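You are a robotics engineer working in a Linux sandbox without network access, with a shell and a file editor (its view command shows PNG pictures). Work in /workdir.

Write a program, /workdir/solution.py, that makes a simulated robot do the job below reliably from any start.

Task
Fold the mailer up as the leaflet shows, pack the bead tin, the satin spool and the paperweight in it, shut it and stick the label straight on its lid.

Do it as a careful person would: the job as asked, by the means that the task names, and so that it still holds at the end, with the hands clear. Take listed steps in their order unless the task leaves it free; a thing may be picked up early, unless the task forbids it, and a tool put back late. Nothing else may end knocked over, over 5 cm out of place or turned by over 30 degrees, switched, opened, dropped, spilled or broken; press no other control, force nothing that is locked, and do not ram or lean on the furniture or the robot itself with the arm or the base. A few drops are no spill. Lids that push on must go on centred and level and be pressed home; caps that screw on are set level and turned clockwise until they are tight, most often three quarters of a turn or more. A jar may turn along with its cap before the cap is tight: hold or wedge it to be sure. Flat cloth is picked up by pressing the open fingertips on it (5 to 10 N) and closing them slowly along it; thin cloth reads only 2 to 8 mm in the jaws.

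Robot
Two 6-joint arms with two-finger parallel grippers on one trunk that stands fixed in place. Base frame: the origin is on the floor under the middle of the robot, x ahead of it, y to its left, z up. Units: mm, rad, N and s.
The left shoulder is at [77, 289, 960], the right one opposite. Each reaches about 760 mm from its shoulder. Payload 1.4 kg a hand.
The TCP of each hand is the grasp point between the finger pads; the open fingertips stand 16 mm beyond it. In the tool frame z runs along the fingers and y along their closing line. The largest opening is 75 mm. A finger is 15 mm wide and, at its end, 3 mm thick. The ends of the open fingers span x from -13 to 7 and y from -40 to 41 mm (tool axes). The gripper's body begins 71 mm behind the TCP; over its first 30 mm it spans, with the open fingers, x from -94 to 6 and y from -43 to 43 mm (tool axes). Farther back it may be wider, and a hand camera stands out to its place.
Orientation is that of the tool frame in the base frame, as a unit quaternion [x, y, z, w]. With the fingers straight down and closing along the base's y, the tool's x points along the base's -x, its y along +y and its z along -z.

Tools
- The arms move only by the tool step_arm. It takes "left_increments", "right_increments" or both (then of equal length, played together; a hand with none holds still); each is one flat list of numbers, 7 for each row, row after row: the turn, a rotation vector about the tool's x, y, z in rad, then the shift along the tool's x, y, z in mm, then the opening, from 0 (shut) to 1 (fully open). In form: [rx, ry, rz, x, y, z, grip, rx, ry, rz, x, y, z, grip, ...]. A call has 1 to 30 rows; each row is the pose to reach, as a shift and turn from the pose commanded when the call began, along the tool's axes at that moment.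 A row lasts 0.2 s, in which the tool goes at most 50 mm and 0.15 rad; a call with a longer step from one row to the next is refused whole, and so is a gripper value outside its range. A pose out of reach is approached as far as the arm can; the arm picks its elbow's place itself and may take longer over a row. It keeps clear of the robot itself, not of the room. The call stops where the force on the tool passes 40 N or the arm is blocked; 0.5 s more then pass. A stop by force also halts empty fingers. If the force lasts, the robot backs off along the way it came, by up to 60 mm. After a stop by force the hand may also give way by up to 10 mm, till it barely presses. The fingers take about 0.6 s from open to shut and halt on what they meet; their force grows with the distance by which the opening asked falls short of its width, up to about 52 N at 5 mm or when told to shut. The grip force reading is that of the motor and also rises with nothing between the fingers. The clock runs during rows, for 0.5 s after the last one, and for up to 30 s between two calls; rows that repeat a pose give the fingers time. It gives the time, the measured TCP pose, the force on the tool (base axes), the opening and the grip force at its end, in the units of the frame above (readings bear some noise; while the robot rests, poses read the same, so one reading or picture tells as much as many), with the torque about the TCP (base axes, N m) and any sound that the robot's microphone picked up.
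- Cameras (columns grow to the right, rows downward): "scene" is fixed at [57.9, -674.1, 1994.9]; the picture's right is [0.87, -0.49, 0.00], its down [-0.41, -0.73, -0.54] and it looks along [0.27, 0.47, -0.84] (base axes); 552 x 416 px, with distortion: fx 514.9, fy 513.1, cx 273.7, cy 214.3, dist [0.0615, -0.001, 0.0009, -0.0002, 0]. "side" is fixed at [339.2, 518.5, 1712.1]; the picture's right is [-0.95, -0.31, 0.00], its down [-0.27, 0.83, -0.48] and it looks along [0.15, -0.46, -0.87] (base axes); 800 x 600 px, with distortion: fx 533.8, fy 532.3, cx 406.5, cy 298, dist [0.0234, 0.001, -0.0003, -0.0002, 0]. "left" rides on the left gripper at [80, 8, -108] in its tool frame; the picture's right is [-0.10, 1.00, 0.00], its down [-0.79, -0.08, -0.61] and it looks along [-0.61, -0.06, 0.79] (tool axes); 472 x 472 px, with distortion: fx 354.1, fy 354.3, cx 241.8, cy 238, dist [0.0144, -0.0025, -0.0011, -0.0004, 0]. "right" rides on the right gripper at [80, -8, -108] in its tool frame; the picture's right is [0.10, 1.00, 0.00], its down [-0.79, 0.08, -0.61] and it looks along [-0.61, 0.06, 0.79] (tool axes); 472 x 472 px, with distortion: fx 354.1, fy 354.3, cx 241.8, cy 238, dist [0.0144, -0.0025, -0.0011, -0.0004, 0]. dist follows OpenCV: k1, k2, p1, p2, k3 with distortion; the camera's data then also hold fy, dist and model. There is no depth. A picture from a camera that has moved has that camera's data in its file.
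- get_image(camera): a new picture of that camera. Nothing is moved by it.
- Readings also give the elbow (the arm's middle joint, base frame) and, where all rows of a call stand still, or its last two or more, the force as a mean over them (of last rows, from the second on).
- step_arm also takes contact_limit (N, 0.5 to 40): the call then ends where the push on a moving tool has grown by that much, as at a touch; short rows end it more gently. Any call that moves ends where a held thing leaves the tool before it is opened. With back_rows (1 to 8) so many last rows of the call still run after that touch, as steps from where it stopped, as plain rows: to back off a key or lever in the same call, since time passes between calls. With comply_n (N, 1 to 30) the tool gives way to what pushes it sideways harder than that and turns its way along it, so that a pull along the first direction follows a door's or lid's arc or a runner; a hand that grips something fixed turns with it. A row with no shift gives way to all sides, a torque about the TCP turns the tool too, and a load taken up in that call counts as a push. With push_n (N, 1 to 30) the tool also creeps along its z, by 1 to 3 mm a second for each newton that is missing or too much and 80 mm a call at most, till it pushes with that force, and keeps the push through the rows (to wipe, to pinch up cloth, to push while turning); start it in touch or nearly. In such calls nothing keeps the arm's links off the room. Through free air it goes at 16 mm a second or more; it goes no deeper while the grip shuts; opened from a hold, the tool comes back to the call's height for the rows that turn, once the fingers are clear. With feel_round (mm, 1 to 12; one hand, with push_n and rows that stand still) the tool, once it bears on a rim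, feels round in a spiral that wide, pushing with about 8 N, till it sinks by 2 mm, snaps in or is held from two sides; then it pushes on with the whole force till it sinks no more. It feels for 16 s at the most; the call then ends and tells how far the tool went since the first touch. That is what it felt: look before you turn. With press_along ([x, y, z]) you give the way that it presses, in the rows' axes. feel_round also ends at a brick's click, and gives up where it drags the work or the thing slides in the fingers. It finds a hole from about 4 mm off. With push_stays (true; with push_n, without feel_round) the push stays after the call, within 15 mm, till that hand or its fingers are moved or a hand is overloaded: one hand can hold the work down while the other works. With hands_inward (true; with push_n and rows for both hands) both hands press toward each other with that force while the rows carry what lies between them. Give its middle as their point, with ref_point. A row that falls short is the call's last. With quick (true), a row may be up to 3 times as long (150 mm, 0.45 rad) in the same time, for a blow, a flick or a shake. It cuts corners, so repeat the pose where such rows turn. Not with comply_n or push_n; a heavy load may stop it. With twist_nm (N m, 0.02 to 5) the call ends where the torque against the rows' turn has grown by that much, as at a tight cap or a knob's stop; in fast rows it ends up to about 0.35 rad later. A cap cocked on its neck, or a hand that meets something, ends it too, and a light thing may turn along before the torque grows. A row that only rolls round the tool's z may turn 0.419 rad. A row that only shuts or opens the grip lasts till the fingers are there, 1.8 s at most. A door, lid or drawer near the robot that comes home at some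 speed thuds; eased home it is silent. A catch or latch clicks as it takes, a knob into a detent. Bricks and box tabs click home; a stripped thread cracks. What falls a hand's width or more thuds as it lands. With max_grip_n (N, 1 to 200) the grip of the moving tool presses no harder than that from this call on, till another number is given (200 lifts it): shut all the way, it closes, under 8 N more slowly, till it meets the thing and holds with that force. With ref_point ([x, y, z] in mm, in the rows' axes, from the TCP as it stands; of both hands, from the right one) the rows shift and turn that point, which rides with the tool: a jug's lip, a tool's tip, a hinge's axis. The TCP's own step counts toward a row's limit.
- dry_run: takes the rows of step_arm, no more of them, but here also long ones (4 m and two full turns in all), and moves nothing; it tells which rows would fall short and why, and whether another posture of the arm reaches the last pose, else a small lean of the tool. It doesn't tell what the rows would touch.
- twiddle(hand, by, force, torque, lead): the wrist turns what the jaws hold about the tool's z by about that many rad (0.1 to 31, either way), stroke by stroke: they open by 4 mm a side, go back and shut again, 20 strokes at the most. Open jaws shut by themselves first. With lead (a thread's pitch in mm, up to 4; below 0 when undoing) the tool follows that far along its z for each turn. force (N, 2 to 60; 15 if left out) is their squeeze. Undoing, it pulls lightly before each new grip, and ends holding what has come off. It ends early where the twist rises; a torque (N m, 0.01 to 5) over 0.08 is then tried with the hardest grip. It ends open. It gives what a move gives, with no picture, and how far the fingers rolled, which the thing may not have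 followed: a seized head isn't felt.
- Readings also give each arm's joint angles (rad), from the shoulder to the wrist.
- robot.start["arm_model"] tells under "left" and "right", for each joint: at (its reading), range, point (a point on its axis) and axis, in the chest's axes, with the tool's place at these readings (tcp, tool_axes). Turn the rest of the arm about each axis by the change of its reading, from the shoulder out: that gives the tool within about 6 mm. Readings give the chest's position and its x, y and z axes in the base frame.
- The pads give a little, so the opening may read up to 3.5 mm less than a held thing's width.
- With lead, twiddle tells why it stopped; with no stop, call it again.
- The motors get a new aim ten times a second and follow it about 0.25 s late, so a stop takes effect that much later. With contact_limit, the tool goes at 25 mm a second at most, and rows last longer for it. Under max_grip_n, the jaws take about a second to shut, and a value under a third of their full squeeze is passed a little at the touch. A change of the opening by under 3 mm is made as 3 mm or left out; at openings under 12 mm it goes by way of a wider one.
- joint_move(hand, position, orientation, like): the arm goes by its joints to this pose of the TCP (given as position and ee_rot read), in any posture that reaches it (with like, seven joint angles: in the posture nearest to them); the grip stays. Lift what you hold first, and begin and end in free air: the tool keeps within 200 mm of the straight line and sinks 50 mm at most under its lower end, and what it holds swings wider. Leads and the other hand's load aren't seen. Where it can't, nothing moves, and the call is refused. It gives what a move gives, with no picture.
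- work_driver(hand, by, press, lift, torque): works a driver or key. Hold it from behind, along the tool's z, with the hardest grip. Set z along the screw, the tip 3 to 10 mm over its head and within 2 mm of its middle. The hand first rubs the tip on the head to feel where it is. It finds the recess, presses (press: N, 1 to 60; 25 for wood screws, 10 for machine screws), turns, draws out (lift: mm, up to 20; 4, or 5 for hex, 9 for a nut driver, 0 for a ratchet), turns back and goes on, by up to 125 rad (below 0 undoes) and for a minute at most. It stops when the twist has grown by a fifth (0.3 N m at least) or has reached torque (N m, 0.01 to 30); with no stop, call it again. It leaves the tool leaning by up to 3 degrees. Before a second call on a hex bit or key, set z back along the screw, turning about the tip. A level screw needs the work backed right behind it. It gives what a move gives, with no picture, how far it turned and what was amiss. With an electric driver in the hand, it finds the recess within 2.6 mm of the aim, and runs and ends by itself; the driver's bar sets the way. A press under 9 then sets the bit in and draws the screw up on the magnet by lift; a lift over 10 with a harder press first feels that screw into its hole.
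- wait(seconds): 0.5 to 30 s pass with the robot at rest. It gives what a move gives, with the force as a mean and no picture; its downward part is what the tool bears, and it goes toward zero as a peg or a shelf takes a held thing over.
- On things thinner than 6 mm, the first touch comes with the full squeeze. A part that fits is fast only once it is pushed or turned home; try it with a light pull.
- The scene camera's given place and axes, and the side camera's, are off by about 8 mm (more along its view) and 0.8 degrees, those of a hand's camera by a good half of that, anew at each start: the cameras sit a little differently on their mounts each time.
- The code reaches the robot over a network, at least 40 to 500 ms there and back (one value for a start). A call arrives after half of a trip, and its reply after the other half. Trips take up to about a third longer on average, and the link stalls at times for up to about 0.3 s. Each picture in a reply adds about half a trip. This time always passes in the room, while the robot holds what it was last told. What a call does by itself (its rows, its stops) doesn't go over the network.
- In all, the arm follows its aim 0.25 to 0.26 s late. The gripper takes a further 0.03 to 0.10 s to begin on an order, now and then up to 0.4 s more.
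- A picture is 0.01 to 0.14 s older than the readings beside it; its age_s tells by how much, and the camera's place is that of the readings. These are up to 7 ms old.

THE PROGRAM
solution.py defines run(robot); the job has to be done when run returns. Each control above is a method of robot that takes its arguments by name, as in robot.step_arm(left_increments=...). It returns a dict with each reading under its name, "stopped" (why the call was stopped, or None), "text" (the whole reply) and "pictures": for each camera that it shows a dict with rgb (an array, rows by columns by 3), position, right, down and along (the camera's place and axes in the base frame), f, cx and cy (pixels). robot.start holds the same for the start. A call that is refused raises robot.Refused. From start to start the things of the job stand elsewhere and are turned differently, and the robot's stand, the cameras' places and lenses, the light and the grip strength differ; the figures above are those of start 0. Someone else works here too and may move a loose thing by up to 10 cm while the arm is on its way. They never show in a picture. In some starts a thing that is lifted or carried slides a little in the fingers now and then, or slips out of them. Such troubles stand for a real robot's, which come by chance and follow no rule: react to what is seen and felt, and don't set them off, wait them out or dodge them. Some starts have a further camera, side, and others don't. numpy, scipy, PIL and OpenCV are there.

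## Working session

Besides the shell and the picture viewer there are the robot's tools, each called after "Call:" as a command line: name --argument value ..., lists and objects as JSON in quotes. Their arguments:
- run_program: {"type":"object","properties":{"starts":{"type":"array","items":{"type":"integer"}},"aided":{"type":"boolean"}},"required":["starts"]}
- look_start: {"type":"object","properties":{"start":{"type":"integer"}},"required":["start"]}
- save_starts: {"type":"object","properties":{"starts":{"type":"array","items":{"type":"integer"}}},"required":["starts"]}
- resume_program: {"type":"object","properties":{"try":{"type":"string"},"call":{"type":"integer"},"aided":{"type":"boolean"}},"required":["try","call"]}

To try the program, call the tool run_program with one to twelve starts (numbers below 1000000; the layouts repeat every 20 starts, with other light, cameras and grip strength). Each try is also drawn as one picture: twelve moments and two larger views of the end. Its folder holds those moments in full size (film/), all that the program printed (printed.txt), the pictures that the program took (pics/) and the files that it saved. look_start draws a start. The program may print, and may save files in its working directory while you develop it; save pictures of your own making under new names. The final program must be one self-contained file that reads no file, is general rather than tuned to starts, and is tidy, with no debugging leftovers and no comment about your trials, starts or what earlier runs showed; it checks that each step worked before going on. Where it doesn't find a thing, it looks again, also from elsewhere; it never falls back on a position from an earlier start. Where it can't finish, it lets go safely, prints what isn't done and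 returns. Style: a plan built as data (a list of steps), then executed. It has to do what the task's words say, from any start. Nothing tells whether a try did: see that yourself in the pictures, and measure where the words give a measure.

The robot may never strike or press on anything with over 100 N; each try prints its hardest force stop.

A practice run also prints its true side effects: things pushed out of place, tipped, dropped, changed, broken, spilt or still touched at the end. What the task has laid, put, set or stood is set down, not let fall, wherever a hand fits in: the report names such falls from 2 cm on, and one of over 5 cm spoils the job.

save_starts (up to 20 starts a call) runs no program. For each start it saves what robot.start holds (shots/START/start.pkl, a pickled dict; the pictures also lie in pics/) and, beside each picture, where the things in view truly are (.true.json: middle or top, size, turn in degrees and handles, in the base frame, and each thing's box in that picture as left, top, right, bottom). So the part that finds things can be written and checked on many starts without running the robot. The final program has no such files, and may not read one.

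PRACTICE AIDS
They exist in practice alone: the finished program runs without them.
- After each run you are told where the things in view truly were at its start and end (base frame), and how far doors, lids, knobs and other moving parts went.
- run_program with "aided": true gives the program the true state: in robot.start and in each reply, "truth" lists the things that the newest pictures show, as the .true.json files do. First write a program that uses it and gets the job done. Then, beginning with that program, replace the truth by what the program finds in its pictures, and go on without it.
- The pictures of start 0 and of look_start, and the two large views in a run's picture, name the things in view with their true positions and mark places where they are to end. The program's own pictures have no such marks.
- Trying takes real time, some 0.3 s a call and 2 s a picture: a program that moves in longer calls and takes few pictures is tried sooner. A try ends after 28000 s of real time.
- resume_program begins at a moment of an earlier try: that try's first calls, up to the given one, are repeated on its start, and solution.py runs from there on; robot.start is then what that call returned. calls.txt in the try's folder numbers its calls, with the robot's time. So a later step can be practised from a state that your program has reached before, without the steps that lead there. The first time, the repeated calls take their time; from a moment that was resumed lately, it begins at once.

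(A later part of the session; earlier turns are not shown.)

```bash
cd /workdir && cat src/32_model.py src/50_moves.py
```

```text
def panel_table():
    """Each panel, parents first: (parent, the middle of its crease, the bearing it lies out along, its outline)."""
    def both(*half):
        return [*half, *[(x, -y) for x, y in half[::-1]]]

    panels = {"floor": (None, (0, 0), 0, both((-HALF_X, HALF_Y), (HALF_X, HALF_Y))),
              "front wall": ("floor", (-HALF_X, 0), 180, both((-117.4, 86), (-HALF_X, 86))),
              "back wall": ("floor", (HALF_X, 0), 0, both((HALF_X, 86), (117, 86))),
              "lid": ("back wall", (117, 0), 0, both((117, 77.5), (221.5, 77.5))),
              "tuck": ("lid", (221.5, 0), 0, both((221.5, 72.7), (265, 72.5), (278.5, 58)))}
    ear = [(56.5, EAR_Y), (115, EAR_Y), (114, 108.6), (99.1, 135.1), (57, 135.1)]
    wing = [(118, WING_Y), (122.2, 92), (129.4, 103), (138.7, 113), (162.8, 131), (196.1, 131), (215.5, WING_Y)]
    for side, s in (("left", 1), ("right", -1)):
        for name, parent, (x, y), outline in (
                ("front ear", "front wall", (-85.5, EAR_Y), [(-x, y) for x, y in ear]),
                ("back ear", "back wall", (85.5, EAR_Y), ear),
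                ("outer wall", "floor", (0, HALF_Y), [(-55.8, HALF_Y), (-55.8, 151.3), (55.8, 151.3), (55.8, HALF_Y)]),
                ("wall top", side + " outer wall", (0, 151.3), [(-53, 151.3), (-52, 158), (52, 158), (53, 151.3)]),
                ("inner wall", side + " wall top", (0, 158), [(-51.6, 158), (-48.6, 219.4), (48.6, 219.4), (51.6, 158)]),
                ("lid wing", "lid", (170, WING_Y), wing)):
            panels[f"{side} {name}"] = (parent, (x, s * y), s * 90, [(x, s * y) for x, y in outline])
    return panels


PANELS = panel_table()


def crease_frame(name):
    """A crease's frame in the flat blank: x runs out along the panel, y along the crease."""
    _, (x, y), bearing, _ = PANELS[name]
    return flat(x, y, bearing, CARD / 2)


def strength(name):
    """The moment at which a crease yields, in N mm."""
    outline = crease_frame(name).inv()(np.c_[PANELS[name][3], np.zeros(len(PANELS[name][3]))])
    return 1.25 * np.ptp(outline[outline[:, 0] < 3, 1])


def rest_after(peak):
    """Card springs back: where a crease rests after it has been folded this far."""
    return 0.575 * (peak - 10)


def peak_for(rest):
    return 10 + rest / 0.575


def panel_poses(box, angles):
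    """For each panel, the pose that takes the flat blank's points to where that panel has them."""
    poses = {"floor": box}
    for name, (parent, *_) in list(PANELS.items())[1:]:
        crease = crease_frame(name)
        poses[name] = poses[parent] * hinge(crease.p, -crease.R[:, 1], angles[name])
    return poses


# ---------------------------------------------------------------- keeping clear

class Slab:
    """A convex outline with a thickness, as something to keep clear of."""

    def __init__(self, pose, outline, low, high):
        corners = np.array(outline, float)
        normals = unit((np.roll(corners, -1, axis=0) - corners) @ np.array([[0, -1.0], [1, 0]]))
        self.normals = normals * np.sign(((corners - corners.mean(axis=0)) * normals).sum(axis=1))[:, None]
        self.pose, self.offsets, self.low, self.high = pose, (corners * self.normals).sum(axis=1), low, high

    def distance(self, points):
        p = (points - self.pose.p) @ self.pose.R
        across, up = (p[..., :2] @ self.normals.T - self.offsets).max(axis=-1), np.maximum(self.low - p[..., 2], p[..., 2] - self.high)
        return np.hypot(np.maximum(across, 0), np.maximum(up, 0)) + np.minimum(np.maximum(across, up), 0)


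def block(pose, half_x, half_y, height):
    return Slab(pose, [(half_x, half_y), (half_x, -half_y), (-half_x, -half_y), (-half_x, half_y)], -50, height)


PLINTH = block(flat(-30, 0, 0), 200, 430, 115)      # the robot's own stand


HANDS = np.array([hand(yaw, lean, towards * 360 / count) for yaw in np.arange(-135, 136, 22.5)
                  for lean, count in ((0, 1), (17, 8), (34, 12), (50, 16), (66, 16)) for towards in range(count)])


def hand_balls(side):
    """Balls that fill a shut hand, from its fingertips: x, y, z, radius, and the share of the opening they move by."""
    balls = [(x, s * r, z, r, s / 2) for z, r, n in ((-13, 3.3, 3), (-23, 4.7, 3), (-35, 6.5, 3), (-49, 9, 3), (-63, 12, 3))
             for x in np.linspace(0.75 * z - 6 + r, 6 - r, n) for s in (-1, 1)]
    balls += [(x, s * 32, -85, 11, s / 8) for x in (-83, -55, -28, -1) for s in (-1, 0, 1)]
    balls += [(-44, 0, z, 30, 0) for z in (-120, -150)] + [(88, side * 8, -131, 21, 0), (55, side * 5, -118, 14, 0), (20, 0, -110, 16, 0)]
    return np.array(balls)


FINGER_BALLS = 30                                   # how many of them belong to the fingers


def arm_balls(arm, rows, sent=False):
    """Centres (row, ball, 3) and radii of the balls that fill a hand and its arm: as they are, or as commanded."""
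    q = np.array([row[0] for row in rows])
    tip, R, joints, axes = arm.true_chain(q)
    if sent:
        tip, R, joints, axes = arm.chain(q + arm.give(q, np.array([row[2] for row in rows])))
        tip = tip + R @ TIP
    balls, openings = hand_balls(arm.side), OPENING * np.array([row[1] for row in rows])
    local = balls[:, :3] + openings[:, None, None] * balls[:, 4:] * Y
    wrist = tip - R @ vec(44, 0, 182)
    links = [wrist, joints[:, 4], joints[:, 4] + 0.6 * (joints[:, 4] - wrist), (wrist + joints[:, 3]) / 2]
    links += [joints[:, a] + t * (joints[:, a - 1] - joints[:, a]) for a in (3, 2) for t in (0, 0.2, 0.4, 0.6, 0.8)]
    centres = np.concatenate([tip[:, None] + local @ R.swapaxes(1, 2), np.stack(links, axis=1)], axis=1)
    return centres, np.r_[balls[:, 3], 32, 32, 30, 34, np.full(10, 40.0)]


def gap(mine, theirs):
    """For each row of one set of balls, the least gap to any row of another."""
    (centres, radii), (others, sizes) = mine, theirs
    points = centres.reshape(-1, 3)
    gaps = [cKDTree(others[:, sizes == size].reshape(-1, 3)).query(points)[0] - size for size in np.unique(sizes)]
    return (np.min(gaps, axis=0).reshape(centres.shape[:2]) - radii).min(axis=1)


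def finger_edges(opening, side):
    """Points along the edges of one finger, from the middle between the fingertips, and the edges' directions."""
    s = np.arange(0, 45, 0.75)
    edges = np.array([np.c_[x, side * (opening / 2 + y), -s] for x in (6 + 0 * s, -6 - 0.75 * s) for y in (0 * s, 2.7 + 0.28 * s)])
    return np.stack([edges, unit(np.gradient(edges, axis=1))]).reshape(2, -1, 3)

    # ------------------------------------------------------------ moving about

    def other(self, arm):
        return self.right if arm is self.left else self.left

    def room(self, arm, rows, angles=None, touching=(), other_rows=None, finger=0):
        """For each thing, the room round an arm in each of these rows. The fingers, or one, may meet the touching panels."""
        centres, radii = balls = arm_balls(arm, rows)
        free = hand_balls(arm.side)[:FINGER_BALLS, 4] * finger >= 0
        room = {name: (thing.distance(centres) - radii).min(axis=1) for name, thing in self.things.items()}
        room["table"] = (centres[..., 2] - radii - TABLE)[:, FINGER_BALLS:].min(axis=1)
        for name, pose in panel_poses(self.box, {**self.angles, **(angles or {})}).items():
            gaps = Slab(pose, PANELS[name][3], 0, CARD).distance(centres) - radii
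            gaps[:, :FINGER_BALLS] += 6 + 1000 * free * (name in touching)
            room[name] = gaps.min(axis=1)
        sent = arm_balls(arm, rows, sent=True)
        room["stand"] = (PLINTH.distance(sent[0]) - radii).min(axis=1)
        if other_rows != []:
            other = self.other(arm)
            other_rows = other_rows or [(other.aim, other.grip, other.wrench)]
            theirs, theirs_sent = arm_balls(other, other_rows), arm_balls(other, other_rows, sent=True)
            room["other arm"] = np.min([gap(balls, theirs), gap(sent, theirs) + 9, gap(balls, theirs_sent) + 9, gap(sent, theirs_sent) + 9], axis=0)
        return room

    def clearance(self, arm, rows, **options):
        """The least room round an arm along these rows, and what it is to."""
        return min((gaps.min(), name) for name, gaps in self.room(arm, rows, **options).items())

    def travel(self, arm, pose, opening):
        """Take a hand through free air to a pose, by the first way that leaves room."""
        def aside(p, back, up, *level):
            return p.shifted(vec(*level or (0, 0), up) - back * p.R[:, 2])

        here, rng, ways = arm.goal, np.random.default_rng(0), [[]]
        for shift in ((0, 60), (70, 0), (50, 80), (0, 150)):
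            ways += [[aside(here, *shift)], [aside(pose, *shift)], [aside(here, *shift), aside(pose, *shift)]]
        for i in range(90):
            out, back = (aside(p, *rng.uniform((0, 0, -70, -90), (70, 110, 40, 90))) for p in (here, pose))
            ways.append([[out], [back], [out, back], [out, self.rest_pose(arm), back]][i % 4])
        best = (-np.inf, None, None)
        for way in ways:
            q, joints = arm.posture(way + [pose])
            if joints[-1] < 0.03:
                raise Failed(f"the {arm.name} hand cannot reach {pose.p.round()}")
            if joints[:-1].min(initial=1) > 0.05:
                rows = arm.sweep_joints(*q, opening=opening)
                room = self.room(arm, rows)
                lack = {name: (gaps - np.minimum(16, self.ramp(arm, rows, gaps))).min() for name, gaps in room.items()}
                best = max(best, (min(lack.values()), min(lack, key=lack.get), rows), key=lambda b: b[0])
                if best[0] > -2:
                    break
        if best[0] < -2: LOG('   travel', arm.name, round(best[0]), best[1])
        self.play({arm: best[2]})

    def ramp(self, arm, rows, gaps):
        """The room that a way should leave in each row: what it has at its ends, and more with the distance from them."""
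        tips = arm.chain(np.array([row[0] for row in rows]))[0]
        return np.minimum(*[gaps[end] + 0.1 * np.linalg.norm(tips - tips[end], axis=1) for end in (0, -1)])

    def crease(self, name, along=0.0):
        """A crease's frame as it stands now, moved along the crease."""
        return panel_poses(self.box, self.angles)[PANELS[name][0]] * crease_frame(name) * Pose((0, along, 0))

    def key_rows(self, arm, keys):
        """Rows for a list of Keys, and the least room that the joints have in them."""
        q, room = arm.posture([key.pose for key in keys])
        return [(a, key.opening / OPENING, key.press.wrench(key.pose)) for a, key in zip(q, keys)], room

    def rate(self, arm, keys, touching):
        """How much room a stroke leaves, and to what."""
        rows, joints = self.key_rows(arm, keys)
        if joints.min() < 0.04:
            return -100.0, "reach"
        return min([(joints.min() * 150, "joints")] + [self.clearance(arm, [row], angles=key.angles, touching=touching, other_rows=[])
                                                       for row, key in zip(rows, keys)])

    def best_pin(self, arm, spots, down, work):
        """How well, and in what Key, fingertips can best bear on one of these spots while the other hand works."""
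        leans = [(0, 0)] + [(lean, towards) for lean in (18, 36) for towards in range(0, 360, 45)]
        hands = [(hand(yaw, *lean), 0) for yaw in range(-120, 121, 30) for lean in leans]
        hands += [(hand(yaw) @ turn(Y, lean), PIN) for yaw in range(-135, 136, 15) for lean in (-30, -15, 0, 15, 30, 42)]
        peak = max(work, key=lambda key: sum(key.angles.values()))
        lying = [name for name, pose in panel_poses(self.box, {**self.angles, **peak.angles}).items()
                 if pose(np.c_[PANELS[name][3], np.zeros(len(PANELS[name][3]))])[:, 2].max() < TABLE + 4]
        keys = [Key(Pose((x, y, CARD + 6 * abs(R[2, 0]) + 2.7 * abs(R[2, 1])), R), opening) for x, y in spots for R, opening in hands]
        tips = np.array([key.pose(np.outer((-0.5, 0.5), Y) * key.opening) for key in keys])
        on_card = np.min([Slab(Pose(), PANELS[name][3], -99, 99).distance(tips) for name in lying], axis=0).max(axis=1) < -7
        places, forces = np.array([key.pose(key.press.at) for key in work]), np.array([key.press.force for key in work])
        twist = np.abs(np.cross(places - self.box(tips.mean(axis=1))[:, None], forces)[..., 2]).max(axis=1)
        twist /= down * np.array([50 if key.opening else 20 for key in keys])
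        for wall in (name for name in PANELS if PANELS[name][0] == "floor"):
            edge = self.crease(wall)
            lifting = (np.cross(places - edge.p, forces) @ edge.R[:, 1]).max()
            twist = np.maximum(twist, lifting / (60 + 0.7 * down * np.maximum(0, -edge.inv()(self.box(tips))[..., 0]).mean(axis=1)))
        fit = np.nonzero(on_card & (twist < 1.15))[0]
        if not len(fit):
            return -np.inf, None
        keys, twist = [Key(self.box * keys[i].pose, keys[i].opening) for i in fit], twist[fit]
        rows, joints = self.key_rows(arm, keys + [key.shifted(45 * Z) for key in keys])
        fit = np.nonzero(joints.reshape(2, -1).min(axis=0) > 0.1)[0]
        if not len(fit):
            return -np.inf, None
        keys, twist, hardest = [keys[i] for i in fit], twist[fit], work[np.linalg.norm(forces[:, :2], axis=1).argmax()]
        rows = [(*rows[i][:2], self.bracing(key.pose, down, hardest).wrench(key.pose)) for i, key in zip(fit, keys)]
        work_rows = self.key_rows(self.other(arm), work)[0]
        rooms = [self.room(arm, rows, key.angles, lying, [] if i else work_rows) for i, key in enumerate(work[::4] + [peak])]
        room = np.min([gaps for room in rooms for gaps in room.values()], axis=0)
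        score = np.minimum(room, 16) + 0.05 * room - 6 * twist - [10 * (1 + key.pose.R[2, 2]) + 0.08 * max(0, arm.side * (self.box.p[1] - key.pose.p[1])) for key in keys]
        best = score.argmax()
        P = self.box.inv() * keys[best].pose; LOG('   pin', arm.name, P.p, keys[best].opening, P.R[:, 1], P.R[:, 2], 'twist', round(twist[best], 2), min((round(g[best]), n) for r in rooms for n, g in r.items()))
        return score[best], keys[best]

    def bracing(self, pose, down, key):
        """What a pinning hand presses with, so as to take most of what the other hand pushes with."""
        push = key.press.force * vec(1, 1, 0)
        share = np.clip(1 - 0.35 * down / (np.linalg.norm(push) + 1e-6), 0.4, 1)
        return Press(-down * Z - share * push, torque=-share * np.cross(key.pose(key.press.at) - pose.p, push) * Z)
```

```bash
cd /workdir && cat src/60_fold.py dev/e4.py
```

```text
    # ------------------------------------------------------------ ways to fold

    def follow(self, arm, keys, step=4.0):
        """Play a stroke; the other hand, if it pins the mailer, braces against it."""
        rows = {arm: arm.line(*[stop for key in keys for stop in (key.opening, key.press, key.pose)], step=step)}
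        if self.down:
            holder = self.other(arm)
            rows[holder], pose = [], holder.goal
            for q, _, wrench in rows[arm]:
                brace = self.bracing(pose, self.down, Key(Pose(arm.true_chain(q)[0]), 0, Press(wrench[:3])))
                rows[holder].append((holder.aim, holder.grip, brace.wrench(pose)))
        return self.play(rows)

    def pin(self, arm, key, down):
        """Hold the mailer down with the fingertips."""
        self.travel(arm, key.pose.shifted(45 * Z), key.opening)
        self.move(arm, key.pose.shifted(8 * Z), step=10)
        self.move(arm, key.pose, Press(-down * Z), key.pose, key.pose, step=3)
        self.down = down

    def unpin(self, arm):
        self.move(arm, Press(), arm.goal, arm.goal.shifted(6 * Z), arm.goal.shifted(45 * Z), step=8)
        self.down = 0

    def catch_key(self, name, along, length, R, angle, out=0.0, up=0.0, squeeze=0.0, down=0.0, lift=0.0):
        """The outer fingertip of the open hand against a panel's far edge. R is given in the crease's frame."""
        crease, opening = self.crease(name, along), 24.0
        corner = vec(-6 * np.sign(R[2, 0]) * min(1, 7 * abs(R[2, 0])), opening / 2 * np.sign(R[0, 1]), 0)
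        radial = vec(cosd(angle), 0, sind(angle))
        edge = length * radial + vec(out, 0, up - CARD / 2 + 2.7 * abs(R[2, 1]))
        force = lift * np.cross(radial, Y) - squeeze * radial - down * Z
        return Key(crease * Pose(edge - R @ corner, R), opening, Press(crease.R @ force, corner), {name: angle})

    def touch_keys(self, name, spot, Rs, opening, finger, angles, moment=0.0, about=None):
        """For each of these turns of the hand, the Key with a fingertip (0: both) at a spot of a panel, where it touches
        the outer face or its rim, and presses so as to turn the crease named by about."""
        poses = panel_poses(self.box, {**self.angles, **angles})
        panel, crease = poses[name], poses[PANELS[about or name][0]] * crease_frame(about or name)
        points, directions = np.hstack([finger_edges(opening, side) for side in ((finger,) if finger else (-1, 1))])
        tip, outline, each = vec(0, opening / 2 * finger, 0), Slab(Pose(), PANELS[name][3], -99, 99), np.arange(len(Rs))
        local = vec(*spot, 0) + (points - tip) @ Rs.swapaxes(1, 2) @ panel.R
        beyond = local[..., :2] @ outline.normals.T - outline.offsets
        heights = np.where(beyond.max(axis=2) <= 0, local[..., 2], -1000)
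        first, near = heights.argmax(axis=1), heights > heights.max(axis=1, keepdims=True) - 0.3
        places, at = panel((*spot, 0)) - np.outer(heights[each, first], panel.R[:, 2]) - Rs @ tip, near @ points / near.sum(axis=1)[:, None]
        places[:, 2] = np.maximum(places[:, 2], TABLE - (Rs[:, 2] @ points.T).min(axis=1))
        rims = np.cross(Z, outline.normals[beyond[each, first].argmax(axis=1)] @ np.eye(2, 3)) @ panel.R.T
        across = unit(np.cross(rims, (Rs @ directions[first, :, None])[..., 0]))
        normals = np.where(points[first, 2:] < 0, across * np.sign(across @ panel.R[:, 2:]), panel.R[:, 2])
        levers = np.cross(places + (Rs @ at[..., None])[..., 0] - crease.p, crease.R[:, 1])
        slants = np.degrees(np.arccos(np.clip((normals * unit(levers)).sum(axis=1), -1, 1)))
        ways = unit(normals + 0.22 * unit(levers))
        forces = ways * moment / np.maximum((ways * levers).sum(axis=1), 0.4 * np.linalg.norm(levers, axis=1))[:, None]
        return [Key(Pose(p, R), opening, Press(f, a), angles, slant) for p, R, f, a, slant in zip(places, Rs, forces, at, slants)]

    def best_turns(self, arm, stages, touching, finger, other_rows):
        """From Keys for each stage of a stroke, choose one a stage: with room, square to the panel, and turning little."""
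        totals, paths, last = None, None, None
        for keys in stages:
            keys = [key for key in keys if key.slant < 58 and key.press.at[2] > -32 and key.pose((0, 0, -85))[2] > TABLE + 25]
            rows, joints = self.key_rows(arm, keys) if keys else ([], np.zeros(0))
            fit = np.nonzero(joints > 0.08)[0]
            if not len(fit):
                return np.inf, None
            keys, rows = [keys[i] for i in fit], [rows[i] for i in fit]
            room = np.min([120 * joints[fit], *self.room(arm, rows, keys[0].angles, touching, other_rows, finger).values()], axis=0)
            costs = np.maximum(0, 22 - room) ** 2 / 12 + [max(0, key.slant - 15) ** 2 / 90 + (key.press.at[2] / 12) ** 2 for key in keys]
            q = np.array([row[0] for row in rows])
            if paths is None:
                totals, paths = costs, [[key] for key in keys]
            else:
                change = (((q[:, None] - last)[..., 3:] / 0.3) ** 2).sum(axis=2)
                both = totals + change + 0.1 * change ** 2
                totals, paths = costs + both.min(axis=1), [paths[i] + [key] for i, key in zip(both.argmin(axis=1), keys)]
            last = q
        return totals.min() / len(stages), paths[totals.argmin()]

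    def push_keys(self, arm, name, spot, about, peak, grip, bends, touching, other_rows):
        """A stroke that folds a crease up to the peak and lets it spring back: (cost, keys). Panels between bend under load."""
        start = self.angles[about]

        def keys_at(Rs, a, load):
            angles = {about: a, **{panel: self.angles[panel] + load * bend for panel, bend in bends.items()}}
            return self.touch_keys(name, spot, Rs, *grip, angles, load * strength(about), about)

        radius = crease_frame(about).inv()((*spot, 0))[0]
        angles = self.to_and_fro(start, peak, max(7, np.degrees(10 / radius)))
        marks = np.linspace(angles[0][0], peak, 3 + int((peak - start) / 28))
        cost, path = self.best_turns(arm, [keys_at(self.box.R @ HANDS, a, a > start) for a in marks], touching, grip[1], other_rows)
        if path is None:
            return cost, None
        turns = Slerp(marks, Rotation.from_matrix([key.pose.R for key in path]))
        keys = [keys_at(turns([a]).as_matrix(), a, load)[0] for a, load in angles]
        return cost + max(0, 8 - self.rate(arm, keys, touching)[0]) ** 2 / 12, keys

    def push(self, places, about, peak, pin_spots, grips=((0, 0),), bends=lambda name: {}, also=(), dwell=0, down=14.0):
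        """Fold a crease by pushing at one of these (arm, panel, spot), while the other hand pins the mailer."""
        tried = [(*self.push_keys(arm, name, spot, about, peak, grip, bends(name), [name, *also], []), arm, name, spot, grip)
                 for arm, name, spot in places for grip in grips]
        best = (np.inf,)
        for cost, keys, arm, name, spot, grip in sorted(tried, key=lambda t: t[0])[:3]:
            if cost + 2 < best[0]:
                holder = self.other(arm)
                score, pin = self.best_pin(holder, pin_spots, down, keys)
                if pin and score < 8:
                    cost, keys = self.push_keys(arm, name, spot, about, peak, grip, bends(name), [name, *also], self.key_rows(holder, [pin])[0])
                    score, pin = self.best_pin(holder, pin_spots, down, keys) if keys else (-np.inf, None)
                best = min(best, (cost + max(0, 16 - score) ** 2 / 20, arm, keys, pin, name, grip, score), key=lambda b: b[0])
        LOG('  push', about, round(peak), [round(t[0], 1) for t in tried], best[0], best[4:], best[0] < 99 and (best[1].name, self.rate(best[1], best[2], [best[4], *also]), 'slant', [round(k.slant) for k in best[2][2::3]]))
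        if best[0] > 60:
            raise Failed(f"there is no room to fold the {about}")
        self.perform(*best[1:4], down, dwell)

    def stroke(self, options, touching, spots, down=14.0):
        """Of these (arm, keys), play the one that leaves most room, while the other hand pins the mailer at one of the spots."""
        rated = sorted(((*self.rate(arm, keys, touching), i) for i, (arm, keys) in enumerate(options)), key=lambda r: -min(r[0], 16) + 0.01 * r[2])
        best = (-np.inf,)
        for room, what, i in rated[:5]:
            if min(room, 16) > best[0] + 2 and room > -20:
                arm, keys = options[i]
                score, pin = self.best_pin(self.other(arm), spots, down, keys)
                best = max(best, (min(room, score, 16), i, pin, room, what), key=lambda b: b[0])
        LOG('  stroke', touching, best[:2], best[3:], [(round(r[0]), r[1], r[2]) for r in rated[:6]])
        if best[0] < -8:
            raise Failed(f"there is no room to fold the {touching[0]}")
        self.perform(*options[best[1]], best[2], down)

    def enter(self, arm, keys):
        """Begin a stroke. If it begins by catching an edge, do that till the edge stays on the fingertip. Tells which Key is next."""
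        held = [i + 1 for i, key in enumerate(keys) if key.holds]
        for _ in range(5):
            self.travel(arm, keys[0].pose, keys[0].opening)
            if not held:
                return 1
            self.follow(arm, keys[1:held[0]]); show(self,'caught',arm)
            if np.linalg.norm(arm.pose.p - arm.goal.p) < 14:
                return held[0]
            self.move(arm, arm.goal.shifted(20 * Z), Press(), arm.goal.shifted(25 * Z), step=8)
        raise Failed("the card's edge keeps slipping off the finger")

    def perform(self, arm, keys, pin, down, dwell=0):
        """Pin the mailer, play a stroke with a pause at its peak, and take both hands away."""
        holder, top = self.other(arm), int(np.argmax([sum(key.angles.values()) for key in keys])) + 1
        self.pin(holder, pin, down); show(self,'pin',holder)
        first = self.enter(arm, keys)
        for part in np.array_split(np.arange(first, top), min(PARTS, top - first)):
            self.follow(arm, [keys[i] for i in part]); show(self,str({k[-9:]:round(v) for k,v in (keys[part[-1]].angles or {}).items()}),arm)
        if dwell:
            self.read(self.robot.wait(seconds=dwell))
        self.follow(arm, keys[top:], step=7); show(self,'off')
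        self.angles.update({name: max(self.angles[name], rest_after(a)) for name, a in keys[top - 1].angles.items()})
        self.travel(arm, self.rest_pose(arm), OPENING)
        self.unpin(holder)
        self.travel(holder, self.rest_pose(holder), OPENING)

    def to_and_fro(self, start, peak, short=8.0):
        """Angles up from a little short of where a crease rests and back to short of where it will, with the share of its full load."""
        rest = max(start, rest_after(peak))
        up = np.linspace(start - short if start else 0, peak, 2 + int((peak - start) / 11))
        back = np.linspace(peak, rest - short, 3 + int((peak - rest) / 14))[1:]
        return [(a, np.clip((a - start) / (peak_for(start) - start), 0, 1)) for a in up] + [(a, max(0, (a - rest) / (peak - rest))) for a in back]

    def lift_keys(self, name, along, length, R, peak, squeeze):
        """Catch a flat panel's far edge with a fingertip, lift it till it takes a set, and let it down again."""
        key, lift = partial(self.catch_key, name, along, length, R), strength(name) / length
        keys = [key(0, 5, 30), key(0, 5, 5), key(0, 5), key(0, 5, 0, 0, 4), key(0, 0, 0, squeeze, 4), key(0, 0, 0, squeeze, 4)]
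        keys += [key(a, 0, 0, squeeze, 0, lift * min(1, a / 14)) for a in np.linspace(0, peak, 5)[1:]]
        keys[-1].holds = True
        return keys + [key(a, 0, 0, squeeze) for a in (0.6 * peak, 0.3 * peak)] + [key(0.3 * peak), key(0.3 * peak, 4)]

    def around(self, keys, away):
        """A stroke with its way in from above and its way out."""
        return [keys[0].shifted(away + 30 * Z), keys[0].shifted(away), *keys, keys[-1].shifted(away), keys[-1].shifted(away + 30 * Z)]

    def scoop_keys(self, wall, ear, lean, roll, peak):
        """Lift an ear, slide the outer finger under it to its crease, and lift the wall with it."""
        (x, y), crease, axis = np.sign(PANELS[ear][1]), self.crease(ear), self.crease(wall)
        yaw = -90 * y

        def leaning(back):
            return turn(Y, back) @ hand(yaw)

        def under(radius, angle, reach=98):
            corner, R = vec(0, 12 * np.sign(leaning(lean)[0, 1]), 0), crease.R @ leaning(lean)
            place = self.box((x * reach, y * (EAR_Y + radius * cosd(angle)), max(radius * sind(angle) - 1, 2.7 * sind(lean))))
            return Pose(place - R @ corner, R), corner

        start, keys = self.angles[ear], []
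        if start < 10:
            start, keys = 8, self.lift_keys(ear, 11 * x * y, 50.4, leaning(10), 28, 10)
        for t in np.linspace(0, 1, 6):
            a, spot = start - 8 + t * (98 - lean - start), crease_frame(ear)((47 - 10 * t, 11 * x * y * (1 - t) - 4 * t * x * y, 0))[:2]
            R = leaning(10 + t * (lean - 10))
            keys += self.touch_keys(ear, spot, (crease.R @ R)[None], 24, np.sign(R[0, 1]), {ear: a}, min(1, 2 * t) * strength(ear))
            if len(keys) == 1:
                keys = self.around(keys, 4 * crease.R[:, 0])[:3]
        pose, corner = under(5, 90 - lean)
        keys += [Key(pose, 24, Press(self.box.R @ vec(0, -push * y, 0), corner), {ear: 90 - lean}) for push in (2, 4)]
        for a, load in self.to_and_fro(self.angles[wall], peak)[1:]:
            turned = hinge(axis.p, -axis.R[:, 1], a)
            R = turn(-axis.R[:, 1], roll * a) @ pose.R
            force = load * strength(wall) / 40 * turned.R @ self.box.R @ vec(0, -0.8 * y, 1)
            keys.append(Key(Pose(turned(pose(corner)) - R @ corner, R), 24, Press(force, corner), {wall: a, ear: 90 - lean}))
        out = keys[-1].shifted(-50 * keys[-1].pose.R[:, 2])
        return keys + [out]

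    def start_wall(self, wall):
        """Lift a flat wall part way by one of its ears."""
        ears = [f"{side} {wall.split()[0]} ear" for side in ("left", "right")]
        x = np.sign(PANELS[wall][1][0])
        options = [(arm, self.scoop_keys(wall, ear, lean, roll, 68)) for lean, roll in ((52, 0.6), (52, 0.45), (45, 0.6), (45, 0.45)) for arm, ear in zip(self.arms, ears)]
        self.stroke(options, ears + [wall], [(x * u, v) for u in (38, 25, 12) for v in (-60, -30, 0, 30, 60)], 16)

    def raise_front(self, peak, dwell=0):
        places = [(arm, "front wall", (-108, arm.side * 30)) for arm in self.arms]
        self.push(places, "front wall", peak, [(x, y) for x in (-10, 15, 35) for y in (-115, -50, -15, 15, 50, 115)], ((24, 1), (24, -1)), dwell=dwell)

    def raise_back(self, peak, dwell=0):
        places = [(arm, f"{arm.name} lid wing", (178, arm.side * 113)) for arm in self.arms]
        self.push(places, "back wall", peak, [(x, y) for x in (-35, -10, 15) for y in (-180, -145, -50, 0, 50, 145, 180)],
                  bends=lambda wing: {"lid": 7, wing: 8}, dwell=dwell)

    def fold_ear(self, ear, peak, dwell=0):
        x, y = np.sign(PANELS[ear][1])
        places = [(arm, ear, (x * 92, y * 122)) for arm in self.arms]
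        self.push(places, ear, peak, [(u, v) for u in (-15, 15) for v in (-125, -60, -20, 20, 60, 125)], dwell=dwell, down=12)

    def slide(self, target):
        """Slide the mailer over the table under two fingertips."""
        start, best = self.box, (-np.inf,)
        grips = [Pose((x, 0, CARD + 6 * abs(R[2, 0])), R) for x in (0, -25) for yaw in (0, 30, -30, 90, -90)
                 for R in (hand(yaw) @ turn(Y, lean) for lean in (0, 15, -15, 30))]
        for arm in self.arms:
            scores = []
            for self.box in (target, start):
                rows, joints = self.key_rows(arm, [Key(self.box * grip, PIN) for grip in grips])
                scores += [joints * 100, *self.room(arm, rows, touching=["floor", "front wall"], other_rows=[]).values()]
            scores = np.minimum(np.min(scores, axis=0), 25) + [10 * -grip.R[2, 2] for grip in grips]
            best = max(best, (scores.max(), arm, grips[scores.argmax()]), key=lambda b: b[0])
        _, arm, grip = best
        here, there = start * grip, start.towards(target, 1.2) * grip
        LOG('  slide', arm.name, best[0], grip.p, grip.R[:, 1], grip.R[:, 2])
        self.pin(arm, Key(here, PIN), 7)
        self.move(arm, Press(3 * unit(there.p - here.p) - 7 * Z), here, there, there, Press(-7 * Z), there, step=5, swing=2)
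        self.box = target
        self.unpin(arm)
        self.travel(arm, self.rest_pose(arm), OPENING)
def experiment(j):
    L,R=j.arms; j.angles['back wall']=41
    j.start_wall('front wall'); sync(j); ckpt(j,'fstart')
    if j.angles['front wall']<8: return
    j.raise_back(118); sync(j); ckpt(j,'back2')
    j.raise_back(148,20); snap(j,'b','side'); sync(j); ckpt(j,'back')
    j.raise_front(100); sync(j); ckpt(j,'front1')
    j.raise_front(150,20); snap(j,'f'); sync(j); ckpt(j,'front')
    for ear in ('right front ear','right back ear','left front ear','left back ear'):
        j.fold_ear(ear,152); sync(j); ckpt(j,ear.replace(' ',''))
    snap(j,'e','side','scene')
```

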